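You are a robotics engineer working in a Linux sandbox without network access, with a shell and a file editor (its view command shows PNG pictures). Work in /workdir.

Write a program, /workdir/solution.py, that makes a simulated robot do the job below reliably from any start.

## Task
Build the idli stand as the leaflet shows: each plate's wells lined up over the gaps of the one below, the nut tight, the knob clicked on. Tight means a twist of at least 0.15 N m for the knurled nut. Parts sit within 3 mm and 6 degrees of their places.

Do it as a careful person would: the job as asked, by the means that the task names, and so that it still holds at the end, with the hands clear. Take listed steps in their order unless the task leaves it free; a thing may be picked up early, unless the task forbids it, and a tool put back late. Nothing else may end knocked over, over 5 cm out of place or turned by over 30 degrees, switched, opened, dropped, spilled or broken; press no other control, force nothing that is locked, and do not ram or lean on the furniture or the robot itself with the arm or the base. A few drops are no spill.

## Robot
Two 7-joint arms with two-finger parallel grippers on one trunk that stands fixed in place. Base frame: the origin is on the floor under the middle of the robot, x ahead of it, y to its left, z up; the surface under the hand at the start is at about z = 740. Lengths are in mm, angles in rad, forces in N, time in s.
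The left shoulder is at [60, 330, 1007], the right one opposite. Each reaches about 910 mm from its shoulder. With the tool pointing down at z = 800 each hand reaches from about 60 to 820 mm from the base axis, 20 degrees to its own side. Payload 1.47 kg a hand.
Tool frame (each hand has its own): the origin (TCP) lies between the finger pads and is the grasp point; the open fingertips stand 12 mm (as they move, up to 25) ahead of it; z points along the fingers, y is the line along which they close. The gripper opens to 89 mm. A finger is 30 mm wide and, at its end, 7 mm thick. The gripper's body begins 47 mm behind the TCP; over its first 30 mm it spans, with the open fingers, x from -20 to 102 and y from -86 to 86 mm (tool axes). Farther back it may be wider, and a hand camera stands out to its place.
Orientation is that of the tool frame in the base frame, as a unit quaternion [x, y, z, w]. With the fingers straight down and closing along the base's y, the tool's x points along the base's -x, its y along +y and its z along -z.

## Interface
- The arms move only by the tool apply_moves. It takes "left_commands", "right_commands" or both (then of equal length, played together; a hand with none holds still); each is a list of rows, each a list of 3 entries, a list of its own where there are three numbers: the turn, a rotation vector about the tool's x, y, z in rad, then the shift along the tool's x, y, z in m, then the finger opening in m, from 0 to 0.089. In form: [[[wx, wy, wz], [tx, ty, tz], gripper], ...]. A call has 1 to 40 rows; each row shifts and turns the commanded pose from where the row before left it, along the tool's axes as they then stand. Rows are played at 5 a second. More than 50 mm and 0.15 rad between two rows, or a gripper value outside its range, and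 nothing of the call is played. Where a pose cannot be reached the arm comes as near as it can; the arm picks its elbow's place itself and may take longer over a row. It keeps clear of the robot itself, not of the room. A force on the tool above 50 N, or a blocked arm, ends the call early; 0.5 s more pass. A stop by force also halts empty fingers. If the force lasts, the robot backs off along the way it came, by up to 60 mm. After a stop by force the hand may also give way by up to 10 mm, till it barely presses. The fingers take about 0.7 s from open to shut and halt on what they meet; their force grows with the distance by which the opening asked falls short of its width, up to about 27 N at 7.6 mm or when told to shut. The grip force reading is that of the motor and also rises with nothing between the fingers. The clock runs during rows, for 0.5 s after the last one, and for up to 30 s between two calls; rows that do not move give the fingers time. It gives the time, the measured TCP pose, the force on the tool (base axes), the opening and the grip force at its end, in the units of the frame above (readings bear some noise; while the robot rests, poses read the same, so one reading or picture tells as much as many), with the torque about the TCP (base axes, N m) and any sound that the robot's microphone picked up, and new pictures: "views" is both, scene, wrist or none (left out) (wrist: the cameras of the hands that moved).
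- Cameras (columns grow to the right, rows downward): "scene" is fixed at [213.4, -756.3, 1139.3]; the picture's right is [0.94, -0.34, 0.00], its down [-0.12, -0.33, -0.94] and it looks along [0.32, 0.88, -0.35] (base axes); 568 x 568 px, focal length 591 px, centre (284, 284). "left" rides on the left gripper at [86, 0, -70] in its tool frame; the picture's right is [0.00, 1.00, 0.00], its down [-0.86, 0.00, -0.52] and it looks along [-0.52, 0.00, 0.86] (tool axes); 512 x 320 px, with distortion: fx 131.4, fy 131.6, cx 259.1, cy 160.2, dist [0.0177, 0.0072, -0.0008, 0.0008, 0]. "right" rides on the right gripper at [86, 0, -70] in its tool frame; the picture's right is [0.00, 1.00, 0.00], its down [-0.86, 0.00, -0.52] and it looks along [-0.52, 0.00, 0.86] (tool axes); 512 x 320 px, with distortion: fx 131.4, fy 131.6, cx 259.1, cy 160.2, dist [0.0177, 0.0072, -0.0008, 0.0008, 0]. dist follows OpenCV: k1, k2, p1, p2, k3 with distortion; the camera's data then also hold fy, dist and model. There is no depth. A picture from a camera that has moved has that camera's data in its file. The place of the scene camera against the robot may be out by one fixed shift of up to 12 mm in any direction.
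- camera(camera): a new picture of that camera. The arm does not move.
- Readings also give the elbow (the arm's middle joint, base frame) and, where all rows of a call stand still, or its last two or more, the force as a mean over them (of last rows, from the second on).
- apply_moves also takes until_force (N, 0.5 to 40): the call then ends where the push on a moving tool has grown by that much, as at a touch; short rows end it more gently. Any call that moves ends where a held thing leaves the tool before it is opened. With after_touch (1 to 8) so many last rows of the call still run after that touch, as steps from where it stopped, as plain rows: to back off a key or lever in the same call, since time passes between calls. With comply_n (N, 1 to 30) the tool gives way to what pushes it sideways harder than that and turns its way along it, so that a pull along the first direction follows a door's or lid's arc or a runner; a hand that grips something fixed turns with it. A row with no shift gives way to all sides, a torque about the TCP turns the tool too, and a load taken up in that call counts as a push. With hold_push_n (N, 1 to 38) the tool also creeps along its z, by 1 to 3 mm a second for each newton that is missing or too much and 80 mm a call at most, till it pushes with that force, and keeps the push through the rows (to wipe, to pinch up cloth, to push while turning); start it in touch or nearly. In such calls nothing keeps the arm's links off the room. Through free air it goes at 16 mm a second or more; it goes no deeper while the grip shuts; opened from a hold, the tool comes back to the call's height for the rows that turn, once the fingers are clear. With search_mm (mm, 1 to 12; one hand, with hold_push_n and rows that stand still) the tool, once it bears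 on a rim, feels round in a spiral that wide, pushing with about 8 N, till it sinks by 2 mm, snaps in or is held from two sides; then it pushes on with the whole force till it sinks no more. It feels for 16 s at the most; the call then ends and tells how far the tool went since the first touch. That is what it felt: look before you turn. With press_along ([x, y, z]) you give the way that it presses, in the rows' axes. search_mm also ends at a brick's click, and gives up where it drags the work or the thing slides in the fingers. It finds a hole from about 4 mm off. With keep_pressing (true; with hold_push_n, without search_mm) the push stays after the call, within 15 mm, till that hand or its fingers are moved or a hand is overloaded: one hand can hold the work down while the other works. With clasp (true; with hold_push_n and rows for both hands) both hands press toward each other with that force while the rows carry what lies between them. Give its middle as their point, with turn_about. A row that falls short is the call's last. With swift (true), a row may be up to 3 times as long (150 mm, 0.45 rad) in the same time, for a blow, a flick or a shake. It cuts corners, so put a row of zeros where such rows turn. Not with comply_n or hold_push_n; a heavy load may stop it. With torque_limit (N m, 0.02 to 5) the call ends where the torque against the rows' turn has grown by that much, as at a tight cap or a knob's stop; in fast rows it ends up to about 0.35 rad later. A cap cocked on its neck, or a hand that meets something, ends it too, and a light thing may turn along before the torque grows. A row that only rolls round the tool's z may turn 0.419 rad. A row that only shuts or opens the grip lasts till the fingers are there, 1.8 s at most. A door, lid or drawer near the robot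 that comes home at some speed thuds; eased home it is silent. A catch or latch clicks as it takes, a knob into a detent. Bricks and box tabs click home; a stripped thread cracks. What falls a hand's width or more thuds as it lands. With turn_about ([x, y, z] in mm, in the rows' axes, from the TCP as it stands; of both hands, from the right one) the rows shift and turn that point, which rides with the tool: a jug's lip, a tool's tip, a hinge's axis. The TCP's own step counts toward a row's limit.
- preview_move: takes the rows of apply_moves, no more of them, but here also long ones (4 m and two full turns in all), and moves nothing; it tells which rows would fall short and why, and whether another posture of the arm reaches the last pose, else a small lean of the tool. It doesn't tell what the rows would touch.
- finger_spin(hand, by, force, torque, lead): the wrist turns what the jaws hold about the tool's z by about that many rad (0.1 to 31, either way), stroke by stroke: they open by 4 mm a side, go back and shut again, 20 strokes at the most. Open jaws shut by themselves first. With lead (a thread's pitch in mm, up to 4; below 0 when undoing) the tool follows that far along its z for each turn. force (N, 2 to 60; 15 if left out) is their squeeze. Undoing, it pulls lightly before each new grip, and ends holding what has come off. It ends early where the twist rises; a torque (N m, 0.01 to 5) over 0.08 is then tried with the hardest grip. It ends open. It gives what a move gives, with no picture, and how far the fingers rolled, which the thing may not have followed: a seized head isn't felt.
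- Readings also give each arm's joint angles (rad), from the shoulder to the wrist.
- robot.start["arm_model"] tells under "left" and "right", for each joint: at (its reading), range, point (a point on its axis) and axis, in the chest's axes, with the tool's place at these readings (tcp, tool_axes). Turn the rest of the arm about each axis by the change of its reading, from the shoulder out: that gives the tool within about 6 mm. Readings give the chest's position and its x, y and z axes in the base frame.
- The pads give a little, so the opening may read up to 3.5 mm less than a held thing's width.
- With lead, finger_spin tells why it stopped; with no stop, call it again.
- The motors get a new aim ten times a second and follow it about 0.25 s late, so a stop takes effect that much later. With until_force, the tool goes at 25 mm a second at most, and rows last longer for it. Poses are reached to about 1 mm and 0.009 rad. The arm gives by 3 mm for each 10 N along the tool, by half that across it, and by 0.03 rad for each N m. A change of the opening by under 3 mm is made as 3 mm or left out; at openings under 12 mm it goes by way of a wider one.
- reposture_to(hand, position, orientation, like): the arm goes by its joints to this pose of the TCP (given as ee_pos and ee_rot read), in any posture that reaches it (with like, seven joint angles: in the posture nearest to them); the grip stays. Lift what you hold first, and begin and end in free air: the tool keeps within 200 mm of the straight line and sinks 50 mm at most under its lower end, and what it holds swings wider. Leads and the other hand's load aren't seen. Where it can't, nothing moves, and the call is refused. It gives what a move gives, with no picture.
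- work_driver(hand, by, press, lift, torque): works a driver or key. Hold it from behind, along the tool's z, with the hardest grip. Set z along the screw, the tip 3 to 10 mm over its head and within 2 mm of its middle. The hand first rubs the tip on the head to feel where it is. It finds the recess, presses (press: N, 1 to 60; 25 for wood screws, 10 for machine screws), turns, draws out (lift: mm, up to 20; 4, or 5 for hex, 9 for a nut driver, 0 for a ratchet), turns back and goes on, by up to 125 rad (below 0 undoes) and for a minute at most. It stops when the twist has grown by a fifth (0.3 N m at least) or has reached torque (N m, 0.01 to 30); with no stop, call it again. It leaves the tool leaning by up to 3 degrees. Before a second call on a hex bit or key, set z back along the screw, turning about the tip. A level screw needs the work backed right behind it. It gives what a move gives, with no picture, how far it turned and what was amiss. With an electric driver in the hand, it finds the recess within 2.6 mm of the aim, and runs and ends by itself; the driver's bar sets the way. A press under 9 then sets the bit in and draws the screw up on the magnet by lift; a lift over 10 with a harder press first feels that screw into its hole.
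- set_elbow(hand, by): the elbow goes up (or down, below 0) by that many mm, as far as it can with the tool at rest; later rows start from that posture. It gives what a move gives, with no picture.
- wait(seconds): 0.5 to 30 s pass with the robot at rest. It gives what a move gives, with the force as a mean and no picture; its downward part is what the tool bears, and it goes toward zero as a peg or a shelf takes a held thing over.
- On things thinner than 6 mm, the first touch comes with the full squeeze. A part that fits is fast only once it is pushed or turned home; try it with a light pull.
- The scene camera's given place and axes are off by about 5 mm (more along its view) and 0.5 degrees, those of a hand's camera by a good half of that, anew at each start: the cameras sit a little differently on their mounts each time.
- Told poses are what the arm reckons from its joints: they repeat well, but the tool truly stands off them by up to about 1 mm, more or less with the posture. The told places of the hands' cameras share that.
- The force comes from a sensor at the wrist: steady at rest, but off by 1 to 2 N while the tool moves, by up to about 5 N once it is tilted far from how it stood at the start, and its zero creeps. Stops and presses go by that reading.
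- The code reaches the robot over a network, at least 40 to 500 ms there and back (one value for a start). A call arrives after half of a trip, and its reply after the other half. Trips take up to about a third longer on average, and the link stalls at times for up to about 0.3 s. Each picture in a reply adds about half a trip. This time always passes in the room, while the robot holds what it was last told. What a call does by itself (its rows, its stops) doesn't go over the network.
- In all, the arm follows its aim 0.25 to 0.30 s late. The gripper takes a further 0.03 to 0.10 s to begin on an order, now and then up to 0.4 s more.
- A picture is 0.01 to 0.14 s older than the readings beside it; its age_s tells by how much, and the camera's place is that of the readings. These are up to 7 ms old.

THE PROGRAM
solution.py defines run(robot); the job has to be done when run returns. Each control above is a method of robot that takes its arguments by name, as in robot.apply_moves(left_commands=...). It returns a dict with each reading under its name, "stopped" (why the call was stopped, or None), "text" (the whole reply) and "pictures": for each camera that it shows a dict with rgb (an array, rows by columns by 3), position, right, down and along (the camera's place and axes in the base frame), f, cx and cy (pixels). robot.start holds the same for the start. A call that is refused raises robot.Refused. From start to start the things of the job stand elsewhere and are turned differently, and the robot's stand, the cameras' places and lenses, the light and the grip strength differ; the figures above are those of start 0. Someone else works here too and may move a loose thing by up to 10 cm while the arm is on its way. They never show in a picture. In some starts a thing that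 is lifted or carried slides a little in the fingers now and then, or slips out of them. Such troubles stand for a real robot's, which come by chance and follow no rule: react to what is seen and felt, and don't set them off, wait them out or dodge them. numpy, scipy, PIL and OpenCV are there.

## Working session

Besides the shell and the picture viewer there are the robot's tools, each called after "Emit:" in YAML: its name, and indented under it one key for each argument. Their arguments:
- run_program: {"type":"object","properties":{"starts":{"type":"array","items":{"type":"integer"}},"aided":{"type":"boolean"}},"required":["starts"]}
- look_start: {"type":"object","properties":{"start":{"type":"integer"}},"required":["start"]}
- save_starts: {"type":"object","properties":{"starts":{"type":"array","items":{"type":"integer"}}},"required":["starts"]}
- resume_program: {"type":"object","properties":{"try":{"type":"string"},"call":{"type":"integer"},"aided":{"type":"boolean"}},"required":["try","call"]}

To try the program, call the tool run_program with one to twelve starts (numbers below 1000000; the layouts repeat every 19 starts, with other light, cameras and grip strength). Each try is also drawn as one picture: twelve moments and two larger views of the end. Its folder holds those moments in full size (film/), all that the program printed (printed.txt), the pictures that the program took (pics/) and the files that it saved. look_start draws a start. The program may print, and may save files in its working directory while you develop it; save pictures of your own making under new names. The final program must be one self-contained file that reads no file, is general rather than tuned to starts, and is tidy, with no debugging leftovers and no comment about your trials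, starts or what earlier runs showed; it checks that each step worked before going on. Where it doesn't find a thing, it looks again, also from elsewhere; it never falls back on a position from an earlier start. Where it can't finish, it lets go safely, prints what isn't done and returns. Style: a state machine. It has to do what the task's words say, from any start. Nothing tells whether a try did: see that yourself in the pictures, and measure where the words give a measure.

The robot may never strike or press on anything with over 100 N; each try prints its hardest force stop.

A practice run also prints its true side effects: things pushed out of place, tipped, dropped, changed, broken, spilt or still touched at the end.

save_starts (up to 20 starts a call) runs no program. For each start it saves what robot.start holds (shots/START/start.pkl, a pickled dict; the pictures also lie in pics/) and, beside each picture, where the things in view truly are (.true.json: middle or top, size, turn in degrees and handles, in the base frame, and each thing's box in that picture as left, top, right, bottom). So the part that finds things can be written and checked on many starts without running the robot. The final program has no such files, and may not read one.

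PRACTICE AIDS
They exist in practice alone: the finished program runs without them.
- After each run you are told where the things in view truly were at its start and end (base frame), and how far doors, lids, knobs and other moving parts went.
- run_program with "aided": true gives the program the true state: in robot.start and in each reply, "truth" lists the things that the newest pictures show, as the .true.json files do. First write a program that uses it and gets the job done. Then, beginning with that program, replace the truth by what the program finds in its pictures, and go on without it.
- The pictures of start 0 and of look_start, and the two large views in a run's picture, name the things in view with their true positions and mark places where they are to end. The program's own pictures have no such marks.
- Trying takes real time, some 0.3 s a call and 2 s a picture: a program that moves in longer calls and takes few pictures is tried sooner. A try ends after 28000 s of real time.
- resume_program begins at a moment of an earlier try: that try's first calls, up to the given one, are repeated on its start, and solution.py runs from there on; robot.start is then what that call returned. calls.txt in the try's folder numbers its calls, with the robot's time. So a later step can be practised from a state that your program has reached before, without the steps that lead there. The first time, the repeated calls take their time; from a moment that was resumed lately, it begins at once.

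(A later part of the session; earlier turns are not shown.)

```bash
cd /workdir/dev; cat m5_job.py
```

```text
# --------------------------------------------------------------------------------------- job

# Where each hand looks down from: x, y from the table's middle to its own side, turn of its facing, lean.
TABLE_MIDDLE_Y = 85.0
STATIONS = (((550, 190, 25, -15), (550, 390, 35, -20), (400, 300, 35, -25)),
            ((480, 110, 30, -20), (640, 330, 25, -15), (450, 470, 35, -25), (330, 220, 35, -25)),
            ((600, 250, 25, -10), (560, 500, 35, -15), (330, 400, 35, -25), (420, 130, 30, -25), (500, -200, 10, 0)))

# Where the rod is felt for, along the hand's facing and across it; the camera is least sure along it.
PROBES = sorted(((along, across) for along in np.arange(-4, 5) * 1.3 for across in (-1.3, 0, 1.3)
                 if abs(along) < 3 or not across), key=lambda probe: np.hypot(probe[0], 1.6 * probe[1]))

THREAD_PITCH = 1.25
TIGHT = 0.20                # N m; the nut is turned till the wrist feels this, well over what is asked
SURE = 0.42                 # the least share of an outline that a picture must show
MOST_SETBACKS = 12          # troubles and puttings-down, for one part


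class State(Enum):
    SURVEY = auto()
    CHOOSE = auto()
    APPROACH = auto()
    GRASP = auto()
    PINCH = auto()
    CARRY = auto()
    THREAD = auto()
    SEAT = auto()
    REGRIP = auto()
    CLICK = auto()
    RELEASE = auto()
    SCREW = auto()
    TIGHTEN = auto()
    SET_DOWN = auto()
    SLIDE = auto()
    RECOVER = auto()
    FINISH = auto()


class Job:
    """The state machine.  Each state is a method that does one step, checks it and names the next state."""

    def __init__(self, robot):
        self.robot, self.world = robot, World()
        self.arms = [Arm(robot, side) for side in SIDES]
        self.planner = Planner(self.world, self.arms)
        self.state, self.arm = State.SURVEY, self.arms[0]
        self.pick = self.hold = self.free_force = self.failed = None
        self.surveys = self.setbacks = self.misses = 0

    def run(self):
        while self.state is not State.FINISH and self.setbacks < MOST_SETBACKS:
            try:
                self.state = getattr(self, self.state.name.lower())()
            except (Trouble, self.robot.Refused) as trouble:
                print(f"{self.state.name.lower()}: {trouble}")
                self.setbacks, self.failed, self.state = self.setbacks + 1, self.state, State.RECOVER
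        self.finish()

    def again(self, state, most, trouble):
        """Goes back to a state for another try, unless there have been too many."""
        self.misses += 1
        if self.misses > most:
            raise Trouble(trouble)
        return state

    @property
    def kind(self):
        return self.pick.part.kind

    @property
    def held(self):
        """The pose of the part in the hand."""
        return self.arm.pose @ self.hold

    @property
    def on_rod(self):
        """Whether the part that is or just was in the hand stands over the rod's axis."""
        return self.hold is not None and np.linalg.norm((self.held - self.world.stand)[:2, 3]) < 8

    @property
    def side_force(self):
        return (self.arm.read("wrist_force") - self.free_force) * [1, 1, 0]

    # ---- moves that several states share

    def travel(self, arm, q):
        """Takes an empty hand up from among the things and through free air to a posture."""
        if arm.aim[2, 3] < ROD_TOP + 70:
            out, *rest = self.planner.retreat(arm)
            arm.play(arm.steps([out], 12))
            arm.play(arm.steps(rest, 25) + rest[-1:])
            arm.aim = arm.pose
        for route in self.planner.routes(arm, q):
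            try:
                for posture in route:
                    arm.reposture(posture)
                return
            except self.robot.Refused:
                continue
        raise Trouble(f"the {arm.side} arm finds no free way")

    def park(self, arm):
        if not arm.parked:
            out = SIDES[arm.side]
            postures = arm.model.postures(shift(380, out * 480, 1050) @ hand_pose(out * 30 * DEG, 0), 3)
            self.travel(arm, min(postures, key=lambda q: arm.model.strain(q) + 0.1 * np.abs(q - arm.joints).max()))
            arm.parked = True

    def take_turn(self, arm, q):
        """Parks the other arm and brings this one to a posture."""
        for other in self.arms:
            if other is not arm:
                self.park(other)
        self.arm = arm
        self.travel(arm, q)

    def give_way(self):
        """Backs out of a grasp that something has blocked, to try another."""
        pick = self.pick
        pick.part.blocked.append(facing_of(pick.grasp))
        ready = pick.goal.ready(pick.grasp, pick.hold)
        self.arm.move(moved(ready, max(self.arm.pose[2, 3] - ready[2, 3], 0) * UP), moved(ready, 25 * UP), stride=8)
        return self.again(State.CHOOSE, 5, f"something is in the way of the {self.kind.name}")

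    def lift(self):
        """Lifts the part in the shut fingers, out from the stack if it lay there; gives a view of it."""
        arm, pick, part, world = self.arm, self.pick, self.pick.part, self.world
        self.hold = pick.goal.settled(np.linalg.inv(arm.pose) @ pick.grasp @ pick.hold)
        world.parts.remove(part)
        if part.kind.hang and tilt_of(part.pose) < 2.5 * DEG and not world.is_stray(part):
            world.spots.append(np.append(part.middle[:2], part.lowest))
        start, out = arm.aim, world.way_out(part)
        arm.move(moved(start, 4 * UP), moved(start, out + 10 * UP), stride=4)
        self.misses = 0
        return arm.look(moved(start, out + pick.goal.lift * UP), stride=15)

    def check_hold(self, view):
        """Learns how the part lies in the fingers."""
        pose, _ = measure_held(self.kind, view.tool @ self.hold, view)
        self.hold = np.linalg.inv(view.tool) @ pose

    def tool_for(self, position, yaw=None):
        """The tool's pose that holds the part level at a position."""
        frame = levelled(self.arm.aim @ self.hold)
        if yaw is not None:
            frame = turn("z", wrap(yaw - yaw_of(frame), WELL_PITCH)) @ frame
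        return placed(frame, position) @ np.linalg.inv(self.hold)

    def wanted_yaw(self):
        """For a plate, the yaw that puts its wells over the gaps of the one below."""
        return yaw_of(self.world.stand) + WELL_PITCH / 2 if self.kind is PLATE and self.world.stack else None

    def feel_down(self, z, force, stride):
        """Lowers the held part's origin toward a height; tells whether something stopped it."""
        drop = self.held[2, 3] - z
        return drop > 0 and self.arm.feel(moved(self.arm.aim, -drop * UP), force, stride)

    def bring_over(self, goals):
        """Carries the part to the start of its way down to the first goal that it can reach; gives that way."""
        arm = self.arm
        for goal in goals:
            carry = self.planner.carry(arm, arm.joints, self.pick.part, arm.aim, self.hold, goal, {})
            if carry:
                arm.move(*carry.keys, stride=22)
                return carry.way_down
        raise Trouble(f"the {self.kind.name} cannot be brought to its place as it is held")

    def reach_top(self, paths):
        """Brings an open hand to the second pose of one of some paths to the stack's top; gives the third."""
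        world = self.world
        arm, q, path = self.planner.easiest(paths, world.stack[-1], self.arm)
        self.take_turn(arm, q)
        arm.gap = world.stack[-1].width + PLAY
        stand, shown = world.measure_stand(world.stand, [arm.look(), arm.look(path[1])], 3)
        if shown < SURE - 0.1:
            raise Trouble("the stand is not where it was seen")
        error, world.stand = (stand - world.stand)[:3, 3], stand
        return moved(path[2], error)

    # ---- states

    def survey(self):
        """Looks over the table with both hands, from other places each time, and round the stand if that is known."""
        views, first = [], self.world.ground is None
        for arm in self.arms:
            own, out = [arm.view()] if first and arm.reply is self.robot.start else [], SIDES[arm.side]
            for x, y, facing, lean in STATIONS[self.surveys % len(STATIONS)]:
                position = np.array([x, TABLE_MIDDLE_Y + out * y, TRAVEL_Z])
                tool = hand_pose(bearing(position - arm.model.shoulder) + out * facing * DEG, lean * DEG)
                postures = arm.model.postures(placed(tool, position), 4)
                if postures:
                    self.take_turn(arm, min(postures, key=lambda q: np.abs(q - arm.joints).max()))
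                    own.append(arm.look())
            for direction in (145, 100, 55) if own and self.world.stand is not None else ():
                q = self.planner.lookout(arm, own[-1], out * direction * DEG)
                if q is not None:
                    self.take_turn(arm, q)
                    own.append(arm.look())
            if arm.mount is MOUNT:
                arm.mount = calibrate(own)
            for view in own:
                view.pose = view.tool @ arm.mount
            views += own
        self.surveys, self.failed = self.surveys + 1, None
        self.world.update(views)
        if self.world.stand is None or self.world.leaflet is None and not self.world.stack and self.surveys < len(STATIONS):
            raise Trouble("the stand or the leaflet is not to be seen")
        return State.CHOOSE

    def choose(self):
        """Settles on the next part, the arm and the grasp."""
        stack = self.world.stack
        if NUT in stack and not self.world.nut_tight:
            return State.SCREW
        if len(stack) == len(STEPS):
            return State.FINISH
        pick = self.planner.choose(STEPS[len(stack)], self.arm)
        if pick is None:
            raise Trouble(f"no {STEPS[len(stack)].name} is in sight and in reach")
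        self.pick = pick
        return State.APPROACH

    def approach(self):
        """Comes down over the part and measures it in three pictures."""
        pick = self.pick
        arm, part, goal = pick.arm, pick.part, pick.goal
        planned = self.planner.grasp_cost(arm, part, goal, pick.grasp, pick.hold, pick.skew)
        self.take_turn(arm, pick.postures[0])
        arm.gap = goal.width + PLAY
        entry, first, second, _ = way_in(goal.ready(pick.grasp, pick.hold), pick.skew, arm.model.shoulder)
        views = [arm.look(entry, first), arm.look(second)]
        for last in (False, True):
            pose, shown = measure_part(part, views, self.world.ground)
            if shown.mean() < SURE or shown[-1] < min(SURE, shown[0] - 0.15):
                part.doubt += 0.3
                raise Trouble(f"the {part.kind.name} is not where it was seen")
            part.pose, part.measured = pose, True
            grasp = goal.frame(part, pick.grasp @ pick.hold) @ np.linalg.inv(pick.hold)
            distance, angle = apart(grasp, pick.grasp)
            if (distance > 20 or angle > 12 * DEG
                    or self.planner.grasp_cost(arm, part, goal, grasp, pick.hold, pick.skew) > planned + 0.7):
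                return self.again(State.CHOOSE, 5, f"the {part.kind.name} lies awkwardly")
            pick.grasp = grasp
            if not last:
                views.append(arm.look(way_in(goal.ready(grasp, pick.hold), pick.skew, arm.model.shoulder)[-1]))
        return State.PINCH if pick.by_rim else State.GRASP

    def grasp(self):
        """Feels its way down, shuts the fingers and lifts the part."""
        arm, pick = self.arm, self.pick
        if arm.feel(pick.goal.ready(pick.grasp, pick.hold), 4, 3.5) or arm.feel(pick.grasp, 3, 1.5):
            if apart(arm.pose, pick.grasp)[0] > 3.3:
                return self.give_way()
            arm.move(moved(arm.aim, UP))
        if pick.goal.exact:
            arm.take(self.kind)
            self.check_hold(self.lift())
        else:
            arm.grip(0)
            arm.take(replace(self.kind, width=np.clip(arm.opening, self.kind.length - 1, pick.goal.width)))
            self.lift()
        return State.CARRY if pick.goal.on_rod else State.SET_DOWN

    def pinch(self):
        """Slides the lower finger under the rim of a disc, shuts the fingers and lifts it."""
        arm, pick = self.arm, self.pick
        ready = pick.goal.ready(pick.grasp, pick.hold)
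        arm.feel(moved(ready, -2 * UP), 1.5, 1.0)
        if arm.pose[2, 3] < ready[2, 3] + 3:
            arm.move(moved(arm.aim, 0.7 * UP))
            arm.feel(moved(arm.aim, 1.15 * (pick.grasp - ready)[:3, 3]), 8, 1.5)
        if apart(arm.pose, pick.grasp)[0] > 7:
            return self.give_way()
        arm.grip(0)
        view = self.lift()
        if fit(RIM, Part(self.kind, self.held).rim, [view], [4, 4, 2, 0.08, 0.08, 0])[1][0] < SURE:
            raise Trouble(f"the fingers missed the {self.kind.name}")
        arm.load = replace(self.kind, width=arm.opening)
        return State.SET_DOWN

    def carry(self):
        """Brings the part over the stand, and measures the hold and the rod; on a second try, from aside too."""
        arm, world = self.arm, self.world
        goal = self.planner.rod_goal(self.kind)
        if self.on_rod:
            way = goal.way_down(self.tool_for(goal.position))
            views = [arm.look(way[0], moved(way[0], 60 * sideways(way[0])))]
        else:
            self.bring_over([goal])
            self.check_hold(arm.look())
            views, way = [], goal.way_down(self.tool_for(goal.position))
        views.append(arm.look(way[0]))
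        self.free_force, arm.heard = arm.read("wrist_force"), ""
        self.check_hold(views[-1])
        for view in views:
            outline = [ring(self.kind.radius + 1.5, z, 24) for z in (-self.kind.hang * (self.kind is HOOD), self.kind.length)]
            view.hide(apply(view.tool @ self.hold, np.vstack(outline + [ring(self.kind.radius - 12, -self.kind.hang, 24)])))
        stand, shown = world.measure_stand(world.stand, views, 3)
        if shown < SURE:
            raise Trouble("the stand is not where it was seen")
        world.stand = stand
        return State.THREAD

    def thread(self):
        """Feels for the rod's tip with the bore, by light touches."""
        arm = self.arm
        ahead, side = heading(facing_of(arm.aim)), sideways(arm.aim)
        seen = self.world.stand[:3, 3] + ROD_TOP * UP
        untried, tried = [(arm.rod_offset + along) * ahead + across * side for along, across in PROBES], []
        arm.move(self.tool_for(seen + max(self.held[2, 3] - ROD_TOP, 20) * UP, self.wanted_yaw()))
        while untried and len(tried) < (len(PROBES) if self.misses else 9):
            offset = untried.pop(0)
            if any(np.linalg.norm(offset - old) < 0.6 for old in tried):
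                continue
            tried.append(offset)
            above = arm.home_in(self.tool_for(seen + offset + 4 * UP, self.wanted_yaw()))
            self.free_force = arm.read("wrist_force")
            touched = arm.feel(moved(above, -11 * UP), 2.2, 0.6)
            if not touched or self.held[2, 3] < ROD_TOP - 5:
                arm.rod_offset = np.clip((arm.rod_offset + offset @ ahead) / 2, -1.5, 1.5)
                return State.SEAT
            if np.linalg.norm(self.side_force) > 0.6:
                untried.insert(0, (self.held[:3, 3] - seen) * [1, 1, 0] + 1.1 * unit(self.side_force))
            arm.move(moved(arm.aim, 5 * UP), stride=3)
        arm.move(moved(arm.aim, 15 * UP))
        return self.again(State.CARRY, 1, f"the {self.kind.name} does not find the rod")

    def seat(self):
        """Lowers the part along the rod till it rests, and checks its height and its turn."""
        arm, rest = self.arm, self.world.rest_z(self.kind)
        for n in range(10):
            stages = ((max(ROD_TOP - 36, rest + 6), 1.5), (rest + 6, 4.0), (rest - 5, 0.8))
            touched = any(self.feel_down(z, 3.5 + 0.25 * n, stride) for z, stride in stages)
            if self.kind.hang:
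                self.check_hold(arm.look())
            wanted, height = self.wanted_yaw(), self.held[2, 3] - rest
            turned = wanted is not None and abs(wrap(wanted - yaw_of(self.held), WELL_PITCH)) > 2.5 * DEG
            if touched and abs(height) < (2.8 if self.kind.hang else 4.5) and not turned:
                return State.CLICK if self.kind is KNOB else State.RELEASE
            arm.move(self.tool_for(self.held[:3, 3] + 3 * UP, wanted), stride=2)
            if np.linalg.norm(self.side_force) > 0.7:
                arm.move(moved(arm.aim, np.clip(self.side_force, -1.5, 1.5) + 0.5 * unit(self.side_force)))
            if touched and height > 2.8:
                self.ease_down(5.5 + 0.4 * n, 1.3 + 0.1 * n)
        raise Trouble(f"the {self.kind.name} does not go down to its seat")

    def ease_down(self, depth, width):
        """Circles under a light push, so that a part that has caught on the rod slips on."""
        middle, turns = self.arm.aim, np.linspace(0, 1, 28)
        self.arm.play([moved(middle, width * np.sin(np.pi * t) * heading(8 * np.pi * t) - depth * min(6 * t, 1) * UP)
                       for t in turns])
        self.arm.move(moved(middle, min(self.arm.pose[2, 3] + 1 - middle[2, 3], 0) * UP), stride=2)

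    def regrip(self):
        """Feels whether a part that has left the fingers lies on the rod, and takes it again."""
        arm, rest, self.hold = self.arm, self.world.rest_z(self.kind), self.pick.hold
        tool = np.linalg.inv(self.hold)
        seat = placed(turn("z", facing_of(arm.aim) - facing_of(tool)), self.world.stand[:3, 3] + rest * UP) @ tool
        above, caught = max(arm.aim[2, 3] - seat[2, 3], 8), SHOULDER_Z - rest
        arm.move(moved(seat, above * UP), stride=10)
        for height in (caught, 0) if 0 < caught < above + 3 else (0,):
            arm.feel(moved(seat, height * UP), 3, 3)
            arm.grip(0)
            if arm.holds(self.kind):
                arm.load = self.kind
                if self.kind is PLATE:
                    self.hold = np.linalg.inv(arm.pose) @ best_yaw(self.held, [arm.look()])
                arm.move(moved(arm.aim, 3 * UP), stride=2)
                return State.SEAT
            arm.grip(self.kind.width + PLAY)
        self.hold = None
        raise Trouble(f"the {self.kind.name} is not on the rod")

    def click(self):
        """Presses the knob till it is heard to snap; failing that, tries it with a pull."""
        arm = self.arm
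        rest = arm.aim
        for force in (24, 30, 36):
            if "snap" in arm.heard:
                break
            arm.feel(moved(rest, -1.6 * force * UP), force, 1.0)
            arm.play(arm.steps([rest], 4))
        if "snap" not in arm.heard:
            arm.play(arm.steps([moved(rest, 6 * UP)], 1.0) + [moved(rest, 6 * UP)] * 3)
            fast = arm.read("wrist_force")[2] - self.free_force[2] < -3
            arm.play(arm.steps([rest], 2))
            if not fast:
                raise Trouble("the knob does not click on")
        return State.RELEASE

    def release(self):
        """Lets go, backs off and checks the stack in a picture."""
        arm, world, wanted, hold = self.arm, self.world, self.wanted_yaw(), self.hold
        guess = turn("z", yaw_of(self.held) if self.kind is PLATE else yaw_of(world.stand))
        guess[:2, 3] = self.held[:2, 3]
        arm.grip(self.kind.width + PLAY)
        self.hold, world.stand = None, guess
        world.stack.append(self.kind)
        view = arm.look(arm.aim @ BACK_OFF, stride=12)
        stand, shown = world.measure_stand(guess, [view], 1.5)
        if self.kind is PLATE and shown > SURE:
            if wanted is not None and abs(wrap(yaw_of(stand) - wanted, WELL_PITCH)) > 4 * DEG:
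                world.stack.pop()
                world.stand, self.hold = placed(turn("z", wanted - WELL_PITCH / 2), guess[:3, 3]), hold
                return self.again(State.REGRIP, 3, "the plate keeps turning out of line")
            world.stand = placed(stand, guess[:3, 3])
        self.setbacks = self.misses = self.surveys = 0
        if shown < SURE - 0.1:
            raise Trouble("the stack does not look as it should")
        return State.CHOOSE

    def screw(self):
        """Takes the nut from straight above and runs it down the thread."""
        world, reach = self.world, finger_reach(NUT.width)
        inward = -unit(world.stand[:3, 3])
        tools = shift(*world.stand[:2, 3], THREAD_START_Z + 3 + reach) @ hand_pose(FACINGS, 0)
        tool = self.reach_top([[moved(tool, 75 * UP + 80 * inward), moved(tool, 24 * UP + 12 * inward), tool] for tool in tools])
        arm = self.arm
        if arm.feel(arm.home_in(moved(tool, 16 * UP)) @ shift(0, 0, 16), 4, 2.5):
            raise Trouble("something is in the way of the nut")
        for _ in range(5):
            arm.spin(by=15, force=15, torque=0.18, lead=THREAD_PITCH)
            if arm.reply["stopped"] or arm.pose[2, 3] - reach < world.seat_z - NUT.length + 0.5:
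                return State.TIGHTEN
        raise Trouble("the nut does not come down")

    def tighten(self):
        """Turns the nut on in small steps, pressing down so that the stand does not turn with it."""
        arm, world = self.arm, self.world
        height = world.seat_z - NUT.length + 3 + finger_reach(NUT.width)
        start = placed(arm.aim, np.append(arm.aim[:2, 3], height))
        start = start @ turn("z", min(1.4 - arm.model.roll * arm.joints[6], 0))
        twists = [0.0, 0.0]
        for push in (3, 4, 5, 6, 8, 8, 8):
            arm.move(start)
            free = arm.read("moment")[2]
            arm.take(NUT)
            for angle in np.arange(1, 10) * 0.12:
                turned = start @ turn("z", angle)
                if not arm.play([turned @ shift(0, 0, min(push + 5 * angle, 9))] * 4):
                    break
                twists.append(arm.read("moment")[2] - free)
                world.nut_tight = min(twists[-2:]) > TIGHT
                if world.nut_tight:
                    break
            arm.play([turned])
            arm.grip(NUT.width + PLAY)
            if world.nut_tight:
                self.setbacks = 0
                return State.CHOOSE
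        raise Trouble("the nut does not get tight")

    def set_down(self):
        """Puts the part in the hand on a free spot, from where it can be taken better."""
        arm, part, world = self.arm, self.pick.part, self.world
        goal, planner = self.pick.goal, self.planner
        way = self.bring_over([goal] * (not goal.on_rod) + planner.spot_goals(part, type(goal))
                              + [planner.home_goal(part, type(goal))])
        arm.move(*way[:-1], stride=20)
        if self.pick.by_rim:
            arm.load = None
            arm.feel(way[-1], 8, 4)
        else:
            arm.feel(moved(way[-1], -12 * UP), 2.5, 1.5)
            world.parts.append(Part(part.kind, self.held, measured=goal.exact))
        self.let_go()
        self.setbacks += 1
        return State.SURVEY if self.failed or self.pick.by_rim else State.CHOOSE

    def slide(self):
        """Takes the top disc by its hub and draws the stand a little aside, to free a part from under the rims."""
        world, top, offset = self.world, self.world.stack[-1], self.world.way_aside()
        grip, hub = fingers(top, LEAN, 23, 0), shift(0, 0, world.seat_z - top.length)
        tools = world.stand @ hub @ turn("z", FACINGS) @ grip
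        tool = self.reach_top([[placed(back, np.append(back[:2, 3], ROD_TOP + 85)), back, tool, moved(tool, offset)]
                               for tool, back in zip(tools, tools @ BACK_OFF)])
        arm, part, self.free_force = self.arm, Part(top, world.stand @ hub), self.arm.read("wrist_force")
        if arm.feel(tool, 4, 2.5) and apart(arm.pose, tool)[0] > 3:
            raise Trouble(f"something is in the way of the top {top.name}")
        arm.take(top)
        world.stack.pop()
        world.stand = world.stand @ turn("z", -WELL_PITCH / 2)
        self.pick = Pick(arm, part, np.linalg.inv(grip), tool, 0, (), self.planner.rod_goal(top), 0)
        self.hold = np.linalg.inv(tool) @ part.pose
        try:
            arm.feel(moved(arm.aim, offset), 8, 1.5)
        finally:
            world.stand = placed(world.stand, self.held[:3, 3] * [1, 1, 0])
        arm.move(moved(arm.pose, 3 * UP), stride=2)
        return State.SEAT

    def recover(self):
        """After a trouble: finds a part on the rod again, or frees the hand and looks anew."""
        arm, on_rod = self.arm, self.on_rod
        self.misses = 0
        if arm.load and self.hold is not None:
            if on_rod:
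                arm.move(moved(arm.aim, max(ROD_TOP + 30 - self.held[2, 3], 0) * UP), stride=4)
            return State.SET_DOWN
        if self.failed in (State.APPROACH, State.GRASP, State.PINCH) and self.hold is None:
            self.pick.part.blocked.append(facing_of(self.pick.grasp))
        self.let_go()
        if self.failed is State.CHOOSE and self.world.way_aside() is not None:
            return State.SLIDE
        return State.REGRIP if on_rod else State.SURVEY

    def finish(self):
        """Lets go, takes the hands away and tells what is not done."""
        steps = [self.set_down] if self.arm.load and self.hold is not None and not self.on_rod else []
        steps += [self.let_go] + [partial(self.park, arm) for arm in sorted(self.arms, key=lambda arm: arm is not self.arm)]
        for step in steps:
            try:
                step()
            except (Trouble, self.robot.Refused) as trouble:
                print(f"finish: {trouble}")
        missing = [f"{kind.name} (step {n})" for n, kind in enumerate(STEPS, 1) if n > len(self.world.stack)]
        if NUT in self.world.stack and not self.world.nut_tight:
            missing.insert(0, "tightening the nut")
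        print("Not done: " + ", ".join(missing) if missing else "The idli stand is built.")

    def let_go(self):
        self.hold = None
        if self.arm.gap == 0:
            self.arm.grip(min(max(self.arm.opening, self.pick.goal.width) + PLAY, 89))
```

```bash
cd /workdir/dev; cat m2_hand.py m3_view.py m3_fit.py m3_shape.py
```

```text
class Arm:
    """One arm of the robot: its moves and its newest readings."""

    def __init__(self, robot, side):
        self.robot, self.side = robot, side
        self.model = Kinematics(robot.start, side)
        self.reply = robot.start
        self.aim = self.pose
        self.gap = 89.0
        self.mount = MOUNT
        self.parked = False
        self.load = None            # the kind of part that it holds
        self.heard = ""
        self.rod_offset = 0.0       # how far beyond the place where its camera sees it the rod is met

    def read(self, name):
        return np.array(self.reply[f"{self.side}_{name}"], float)

    @property
    def pose(self):
        out = shift(*self.read("ee_pos"))
        out[:3, :3] = Rotation.from_quat(self.read("ee_rot")).as_matrix()
        return out

    @property
    def joints(self):
        return self.read("joint angles")

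    @property
    def opening(self):
        return float(self.read("opening"))

    def holds(self, kind):
        return self.gap == 0 and -5 < self.opening - kind.width < 3

    def note(self, reply, aim):
        """Takes in the reply to a move, and makes sure that a held part is still there."""
        self.reply = reply
        self.aim = self.pose if reply["stopped"] else aim
        self.heard += str(reply.get("heard") or "")
        if self.load and not self.holds(self.load):
            lost, self.load = self.load, None
            raise Trouble(f"the {lost.name} has left the fingers")

    def view(self):
        picture = self.reply["pictures"][self.side]
        axes = np.transpose([picture[axis] for axis in ("right", "down", "along")])
        camera = np.eye(4)
        camera[:3, :3] = Rotation.from_matrix(axes).as_matrix()
        return View(picture, placed(camera @ np.linalg.inv(MOUNT), self.read("ee_pos")), self.mount, self.opening)

    def play(self, poses, **options):
        """Sends the tool through these poses, one row each; tells whether nothing stopped it."""
        poses = list(poses)
        while poses:
            batch, poses = poses[:40], poses[40:]
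            steps = np.linalg.inv([self.aim] + batch[:-1]) @ batch
            rows = [[Rotation.from_matrix(step[:3, :3]).as_rotvec().tolist(), (step[:3, 3] / 1000).tolist(),
                     self.gap / 1000] for step in steps]
            extra = {key: value for key, value in options.items() if key != "views" or not poses}
            self.note(self.robot.apply_moves(**{f"{self.side}_commands": rows}, **extra), batch[-1])
            if self.reply["stopped"]:
                return False
        return True

    def steps(self, keys, stride):
        poses, last = [], self.aim
        for key in keys:
            distance, angle = apart(last, key)
            poses += list(blend(last, key, int(max(distance / stride, angle / 0.11)) + 1))
            last = key
        return poses

    def move(self, *keys, stride=25.0, **options):
        """A move through free air."""
        for _ in range(2):
            poses = self.steps(keys, stride)
            if not self.play(poses + [poses[-1]] * 2, **options):
                raise Trouble(f"the {self.side} arm was stopped: {self.reply['stopped']}")
            distance, angle = apart(self.pose, self.aim)
            if distance < 3 and angle < 0.025:
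                return
            self.aim, keys = self.pose, keys[-1:]
        raise Trouble(f"the {self.side} arm fell short")

    def look(self, *keys, stride=25.0):
        self.move(*(keys or [self.aim]), stride=stride, views="wrist")
        if self.side not in self.reply["pictures"]:
            self.reply["pictures"] = self.robot.camera(camera=self.side)["pictures"]
        return self.view()

    def home_in(self, goal):
        """Comes down to a pose in three steps, making up for the arm's sideways error after each."""
        error = np.zeros(3)
        for height, stride, gain in ((6, 10, 1.0), (3, 2, 1.0), (0, 2, 0.5)):
            self.move(moved(goal, height * UP - error), stride=stride)
            error += gain * (self.pose - goal)[:3, 3] * [1, 1, 0]
        return moved(goal, -error)

    def feel(self, goal, force, stride):
        """A slow move that ends at a touch; tells whether there was one."""
        return not self.play(self.steps([goal], stride), until_force=force)

    def grip(self, gap):
        self.gap, self.load = gap, None
        self.play([self.aim] * 2)

    def take(self, kind):
        """Shuts the fingers on a part."""
        self.grip(0)
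        if not self.holds(kind):
            raise Trouble(f"the fingers missed the {kind.name}")
        self.load = kind

    def spin(self, **options):
        self.reply = self.robot.finger_spin(hand=self.side, **options)
        self.aim, self.gap = self.pose, self.opening

    def reposture(self, q):
        """Goes to a posture along the straight line between the joint angles."""
        start = self.joints
        pieces = int(np.abs(q - start).max() / 1.0) + 1
        for share in np.arange(1, pieces + 1) / pieces:
            like = start + share * (q - start)
            pose = self.model.frames(like)[1]
            self.parked = False
            self.note(self.robot.reposture_to(
                hand=self.side, position=pose[:3, 3].tolist(),
                orientation=Rotation.from_matrix(pose[:3, :3]).as_quat().tolist(), like=like.tolist()), pose)
            if self.reply["stopped"]:
                raise Trouble(f"the {self.side} arm was stopped: {self.reply['stopped']}")


# ---------------------------------------------------------------------------------- pictures

MOUNT = shift(86, 0, -69.5) @ turn("y", -31.15 * DEG) @ turn("z", np.pi / 2)

# Edges of the open gripper as its camera sees them: two ends in the tool's axes, for the side y > 0.
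GRIPPER_EDGES = np.array([
    [(-14.6, 44.4, 6.0), (-14.6, 44.4, -20.0)],
    [(10.0, 44.5, 12.1), (-10.0, 44.5, 12.1)],
    [(14.9, 51.5, -2.0), (14.9, 51.5, 9.0)],
    [(14.4, 46.8, 11.9), (14.4, 49.0, 11.9)],
    [(7.3, 67.4, -35.9), (7.6, 74.1, -43.1)],
    [(24.2, 1.3, -45.6), (23.9, 18.0, -45.5)]])


def gripper_solids(opening):
    """The corners of convex pieces that hold the gripper."""
    side, tip = opening / 2, finger_reach(opening)
    finger = [(x, y, z) for x in (-16, 16) for y, z in
              ((side - 1, tip + 1), (side + 8, tip + 1), (side - 1, tip - 42), (side + 11, tip - 42))]
    link = [(x, y, z) for x in (-16, 20) for y, z in
            ((side, tip - 40), (side + 28, tip - 44), (side + 34, tip - 70), (50, -85), (10, -70))]
    body = [(x, y, z) for x in (0, 26) for y, z in ((0, -45), (45, -45), (45, -75), (0, -75))]
    return [np.multiply(corners, (1, sign, 1)) for corners in (finger, link, body) for sign in (1, -1)]


class View:
    """One picture of a hand camera, and where it was taken from."""

    def __init__(self, picture, tool, mount, opening):
        self.tool, self.pose = tool, tool @ mount
        self.rgb = cv2.GaussianBlur(picture["rgb"].astype(np.float32), (0, 0), 0.6)
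        self.focal = np.array([picture["f"], picture["fy"]])
        self.centre = np.array([picture["cx"], picture["cy"]])
        self.distortion = picture["dist"]
        self.open = np.ones(self.rgb.shape[:2], np.float32)
        for corners in gripper_solids(opening):
            self.hide(apply(tool, corners))

    @property
    def eye(self):
        return self.pose[:3, 3]

    def project(self, points):
        local = (points - self.eye) @ self.pose[:3, :3]
        x, y = np.moveaxis(np.clip(local[..., :2] / np.maximum(local[..., 2:], 1e-3), -4, 4), -1, 0)
        k1, k2, p1, p2, k3 = self.distortion
        r2 = x * x + y * y
        gain = 1 + r2 * (k1 + r2 * (k2 + r2 * k3))
        return self.centre + self.focal * np.stack([x * gain + 2 * p1 * x * y + p2 * (r2 + 2 * x * x),
                                                    y * gain + 2 * p2 * x * y + p1 * (r2 + 2 * y * y)], -1)

    def glare(self):
        """From 0 to 1, how far each pixel lies in a wide patch that is too bright to show its colour."""
        blown = (self.rgb[..., 1] > 248).astype(np.float32)
        return np.clip(4 * cv2.GaussianBlur(blown, (0, 0), 14) - 0.8, 0, 1)

    def hide(self, corners):
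        """Marks the pixels that a convex solid covers as of no use."""
        ahead = corners[(corners - self.eye) @ self.pose[:3, 2] > 1]
        if len(ahead) > 2:
            pixels = np.round(self.project(ahead).clip(-2000, 2000)).astype(np.int32)
            cv2.fillConvexPoly(self.open, cv2.convexHull(pixels), 0)


def sample(image, pixels):
    """The values of an image at a grid of pixels; zero outside it."""
    return cv2.remap(image, pixels.astype(np.float32), None, cv2.INTER_LINEAR, borderMode=cv2.BORDER_CONSTANT)


# ------------------------------------------------------------------------- fitting outlines

OPPONENT = np.array([[0.33, 0.33, 0.33], [0.9, -0.9, 0.0], [0.0, -0.7, 0.7]], np.float32).T
PIXEL_STEP = 0.5


class Edges:
    """The edges that a picture shows across an outline, within some pixels of it."""

    def __init__(self, view, pose, outline, reach):
        points, tangents = outline(apply(np.linalg.inv(pose), [view.eye])[0])
        pixels = view.project(apply(pose, points))
        along = unit(view.project(apply(pose, points + 0.1 * tangents)) - pixels)
        normal = along[:, ::-1] * [1, -1]
        self.offsets = np.arange(-reach, reach + 0.01, PIXEL_STEP)
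        line = pixels[:, None] + np.arange(-reach - 1, reach + 1.01, PIXEL_STEP)[:, None] * normal[:, None]
        colour = sum(sample(view.rgb, line + step * along[:, None]) for step in (-0.8, 0, 0.8)) / 3
        slope = np.linalg.norm((colour[:, 2:] - colour[:, :-2]) @ OPPONENT, axis=2)
        slope /= colour.mean((1, 2))[:, None] + 25
        before, here, after = slope[:, :-2], slope[:, 1:-1], slope[:, 2:]
        in_sight = ndimage.minimum_filter1d(sample(view.open, line), 5)[:, 2:-2] > 0.99
        peaks = in_sight & (here > before) & (here >= after)
        seen = in_sight[:, len(self.offsets) // 2]
        moves = np.array([view.project(apply(pose @ twist(step), points)) - pixels for step in 1e-3 * np.eye(6)])
        self.strength = (peaks * here ** 2 / (here ** 2 + 0.05 ** 2))[seen]
        self.weight = (peaks * np.sqrt(here))[seen]
        self.places = (self.offsets + PIXEL_STEP * (after - before) / np.maximum(4 * here - 2 * before - 2 * after, 1e-6))[seen]
        self.jacobian = 1e3 * (moves * normal).sum(2).T[seen]
        self.pixels, self.normal = pixels[seen], normal[seen]

    def nearest(self, tolerance):
        """For each point of the outline, the offset of its edge and how far that can be trusted."""
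        closeness = np.exp(-0.5 * np.clip(self.places / tolerance, -9, 9) ** 2)
        best = np.arange(len(closeness)), (closeness * self.strength * self.weight).argmax(1)
        trust = (closeness * self.strength)[best]
        return self.places[best] * (trust > 0), trust


def support(outline, pose, views, tolerance=1.0):
    """For each view, the share of an outline that lies on edges."""
    edges = [Edges(view, pose, outline, 3) for view in views]
    return np.array([e.nearest(tolerance)[1].sum() / (len(e.jacobian) + 3) for e in edges])


def likeliest_step(edges, spread):
    """The change of pose that puts an outline on the most edges, by narrowing random draws."""
    table = ndimage.gaussian_filter1d(np.vstack([e.strength for e in edges]), 0.9 / PIXEL_STEP, mode="constant")
    table = np.pad(table, ((0, 0), (1, 1)))
    jacobian = np.vstack([e.jacobian for e in edges]) / PIXEL_STEP
    dice, rows = np.random.default_rng(0), np.arange(len(table))
    best = np.zeros((1, 6))
    for scale in (1, 0.4, 0.2, 0.1):
        steps = np.vstack([best, best[dice.integers(len(best), size=1500)] + scale * spread * dice.normal(size=(1500, 6))])
        columns = np.clip(np.rint(steps @ jacobian.T).astype(int) + table.shape[1] // 2, 0, table.shape[1] - 1)
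        score = table[rows, columns].mean(1) - 0.0008 * ((steps / np.maximum(spread, 1e-9)) ** 2).sum(1)
        best = steps[np.argsort(-score)[:40]]
    return best[0]


def fit(outline, pose, views, spread):
    """The pose near a guess at which an outline lies on edges, and for each view the share that does.

    spread tells how far the guess may be out along and about its own axes."""
    spread, total = np.asarray(spread, float), np.zeros(6)
    for scale, reach in ((1, 14), (0.35, 6)):
        edges = [Edges(view, pose, outline, reach) for view in views]
        if sum(len(e.jacobian) for e in edges) < 10:
            return pose, np.zeros(len(views))
        step = likeliest_step(edges, scale * spread)
        pose, total = pose @ twist(step), total + step
    for tolerance in (1.2, 1.0, 0.8, 0.8):
        edges = [Edges(view, pose, outline, 3) for view in views]
        offset, trust = map(np.concatenate, zip(*[e.nearest(tolerance) for e in edges]))
        jacobian = np.vstack([e.jacobian for e in edges]) * spread
        weighted = jacobian.T * trust / 0.7 ** 2
        step = spread * np.linalg.solve(weighted @ jacobian + np.eye(6), weighted @ offset - total / np.maximum(spread, 1e-9))
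        pose, total = pose @ twist(step), total + step
    return pose, support(outline, pose, views)


def best_fit(fits):
    return max(fits, key=lambda found: found[1].mean())


def segments(ends, spacing):
    """Points along straight edges, and their directions."""
    pieces = [np.linspace(a, b, int(np.linalg.norm(b - a) / spacing) + 2) for a, b in ends]
    return np.vstack(pieces), np.vstack([np.tile(unit(p[-1] - p[0]), (len(p), 1)) for p in pieces])


def calibrate(views):
    """A camera's true seat on the gripper, from the edges of the open fingers in its pictures."""
    views = [copy(view) for view in views]
    for view in views:
        view.pose, view.open = MOUNT, np.pad(np.ones_like(view.open)[2:-2, 2:-2], 2)
    edges = segments(apply(np.linalg.inv(MOUNT), np.vstack([GRIPPER_EDGES, GRIPPER_EDGES * [1, -1, 1]])), 1.0)
    seen_at, _ = fit(lambda eye: edges, MOUNT, views, [1.8, 1.8, 3.6, 0.004, 0.004, 0.004])
    return MOUNT @ np.linalg.inv(seen_at) @ MOUNT


# ------------------------------------------------------------------------------------- parts

@dataclass(frozen=True)
class Shape:
    """A solid round the z axis, as far as it makes edges in a picture."""
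    cylinders: tuple = ()       # (radius, bottom, top)
    circles: tuple = ()         # (distance from the axis, direction, z, radius) of holes and wells
    beads: tuple = ()           # (radius, z, half the thickness) of rolled rims

    def __add__(self, other):
        return Shape(self.cylinders + other.cylinders, self.circles + other.circles, self.beads + other.beads)

    def raised(self, height):
        return Shape(tuple((radius, bottom + height, top + height) for radius, bottom, top in self.cylinders),
                     tuple((far, way, z + height, radius) for far, way, z, radius in self.circles),
                     tuple((radius, z + height, half) for radius, z, half in self.beads))

    def hides(self, points, eye):
        rays = eye - points
        nearest = -(points[:, :2] * rays[:, :2]).sum(1) / np.maximum((rays[:, :2] ** 2).sum(1), 1e-9)
        hidden = np.zeros(len(points), bool)
        for radius, bottom, top in self.cylinders:
            faces = np.array([[bottom + 0.1], [top - 0.1]])
            enter, leave = np.sort(np.clip((faces - points[:, 2]) / (rays[:, 2] + 1e-9), 0, 1), 0)
            passing = points + np.clip(nearest, enter, leave)[:, None] * rays
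            hidden |= (leave > enter) & (np.hypot(passing[:, 0], passing[:, 1]) < radius - 0.05)
        return hidden

    def __call__(self, eye):
        """Points of the edges that an eye sees, and their directions."""
        spacing = max(np.linalg.norm(eye) / 100, 1.0)

        def circle(radius, z):
            points = ring(radius, z, int(np.clip(5 * radius / spacing, 8, 120)))
            return points, unit(np.cross(UP, points))

        pieces = []
        for radius, bottom, top in self.cylinders:
            pieces += [circle(radius, z) for z in ((top,) if top - bottom < 1 else (bottom, top))]
            if top - bottom > 4:
                spread = np.arccos(radius / max(np.hypot(*eye[:2]), radius))
                sides = turn("z", np.arctan2(eye[1], eye[0]) + np.array([spread, -spread]))
                pieces.append(segments(apply(sides, [(radius, 0, bottom + 1.5), (radius, 0, top - 1.5)]), spacing))
        for distance, direction, z, radius in self.circles:
            points, tangents = circle(radius, z)
            pieces.append((points + distance * heading(direction), tangents))
        for radius, z, half in self.beads:
            points, tangents = circle(radius, z)
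            pieces.append((points + half * np.sign(eye[2] - z) * unit(np.cross(tangents, eye - points)), tangents))
        points, tangents = map(np.vstack, zip(*pieces))
        seen = ~self.hides(points, eye)
        return points[seen], tangents[seen]


def tube(radius, bore, bottom, top):
    return Shape(((radius, bottom, top),), ((0, 0, top, bore), (0, 0, bottom, bore)))


@dataclass(frozen=True)
class Kind:
    """The measures of one sort of part."""
    name: str
    radius: float       # of its widest outline
    width: float        # where the fingers take it
    length: float       # of the bore
    hang: float         # how far it reaches below the bore
    grip_z: float       # where the fingertips end
    shape: Shape
    rim_z: float        # the height of its widest outline
    underside: Shape = Shape()


WELL_PITCH = 120 * DEG
WELLS = Shape(circles=tuple((40.3, k * WELL_PITCH, 1.25, 25.5) for k in range(3)))
STEAM_HOLES = Shape(circles=tuple((far, (k + 0.5) * WELL_PITCH + aside * DEG, 1.25, 2.4) for k in range(3)
                                  for far, aside in ((41.8, 0), (55.3, 8.3), (55.3, -8.3))))
HUB = Shape(((10.1, 1.6, 10.9),), ((0, 0, 10.9, 4.3),))
RIM = Shape(beads=((70.0, 0.0, 0.8),))
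PLATE_FACE = Shape(beads=((69.8, 0.9, 1.0),)) + WELLS + STEAM_HOLES
FOOT = Shape(((FOOT_RADIUS, TABLE_Z + 3.5, TABLE_Z + 4), (10.0, BOSS_Z - 10, BOSS_Z)))

PLATE = Kind("plate", 71.0, 20.0, 11.0, 9.0, 3.0, HUB + PLATE_FACE, 0.9, PLATE_FACE)
HOOD = Kind("hood", 71.0, 20.0, 11.0, 9.0, 4.0, HUB + Shape(((70.6, -8.5, -8.0),)), -8.3, RIM.raised(-8.3))
SPACER = Kind("spacer", 10.0, 20.0, 13.0, 0.0, 2.0, tube(9.85, 4.4, 0.2, 12.8), 6.5)
NUT = Kind("nut", 14.0, 28.0, 12.0, 0.0, 2.5, tube(13.8, 3.9, 0.3, 11.7), 6.0)
KNOB = Kind("knob", 17.0, 34.0, 31.0, 0.0, 15.0, Shape(((9.3, 0.0, 17.0), (16.5, 17.0, 28.5))), 23.0)
STEPS = (PLATE, SPACER) * 5 + (HOOD, NUT, KNOB)
THREAD_START_Z = ROD_TOP - 20           # where the nut rests before it is turned
SHOULDER_Z = ROD_TOP - 31               # where the rod gets thicker, and a part may catch
KNOB_REST_Z = ROD_TOP - 10.6            # where the knob rests before it is pressed


@dataclass(eq=False)
class Part:
    kind: Kind
    pose: np.ndarray
    measured: bool = False                          # from close by
    doubt: float = 0.0                              # that it is what it seemed from above
    blocked: list = field(default_factory=list)     # facings in which taking it failed

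    @property
    def middle(self):
        return apply(self.pose, [[0, 0, self.kind.length / 2]])[0]

    @property
    def lowest(self):
        kind = self.kind
        rims = [ring(radius, z, 16) for radius, *ends in kind.shape.cylinders for z in ends]
        if kind is PLATE:
            rims += [ring(40, -kind.hang, 16), ring(kind.radius, 0, 16)]
        return apply(self.pose, np.vstack(rims))[:, 2].min()

    @property
    def lying(self):
        """Whether it is a small part on its side."""
        return not self.kind.hang and tilt_of(self.pose) > 60 * DEG

    @property
    def overturned(self):
        """Whether it is a disc with its hub down."""
        return self.kind.hang > 0 and self.pose[2, 2] < 0

    @property
    def rim(self):
        """The frame in the middle of a disc's rim, with z on its upper side."""
        return self.pose @ shift(0, 0, self.kind.rim_z) @ turn("x", np.pi * self.overturned)

    def frame_like(self, other):
        """Of the frames that the part's symmetry allows, the one nearest to another."""
        if self.kind is PLATE:
            return self.pose @ turn("z", np.rint(bearing(self.pose[:3, :3].T @ other[:3, 0]) / WELL_PITCH) * WELL_PITCH)
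        axis = self.pose[:3, 2] * (np.sign(self.pose[:3, 2] @ other[:3, 2]) if self.kind in (SPACER, NUT) else 1)
        return placed(swing(other[:3, 2], axis) @ other, self.middle - axis * self.kind.length / 2)

    def pillars(self):
        """Upright cylinders (x, y, radius, top) that hold the part."""
        kind, (x, y, z), slope = self.kind, self.middle, np.sin(tilt_of(self.pose))
        if kind.hang:
            return [(x, y, kind.radius + 1, z + kind.radius * slope + 15 * self.overturned),
                    (x, y, 12, z + kind.length / 2 + 2)]
        return [(x, y, kind.radius + 1 + 2 * slope, z + kind.length / 2 + 1 + 5 * slope)]
```

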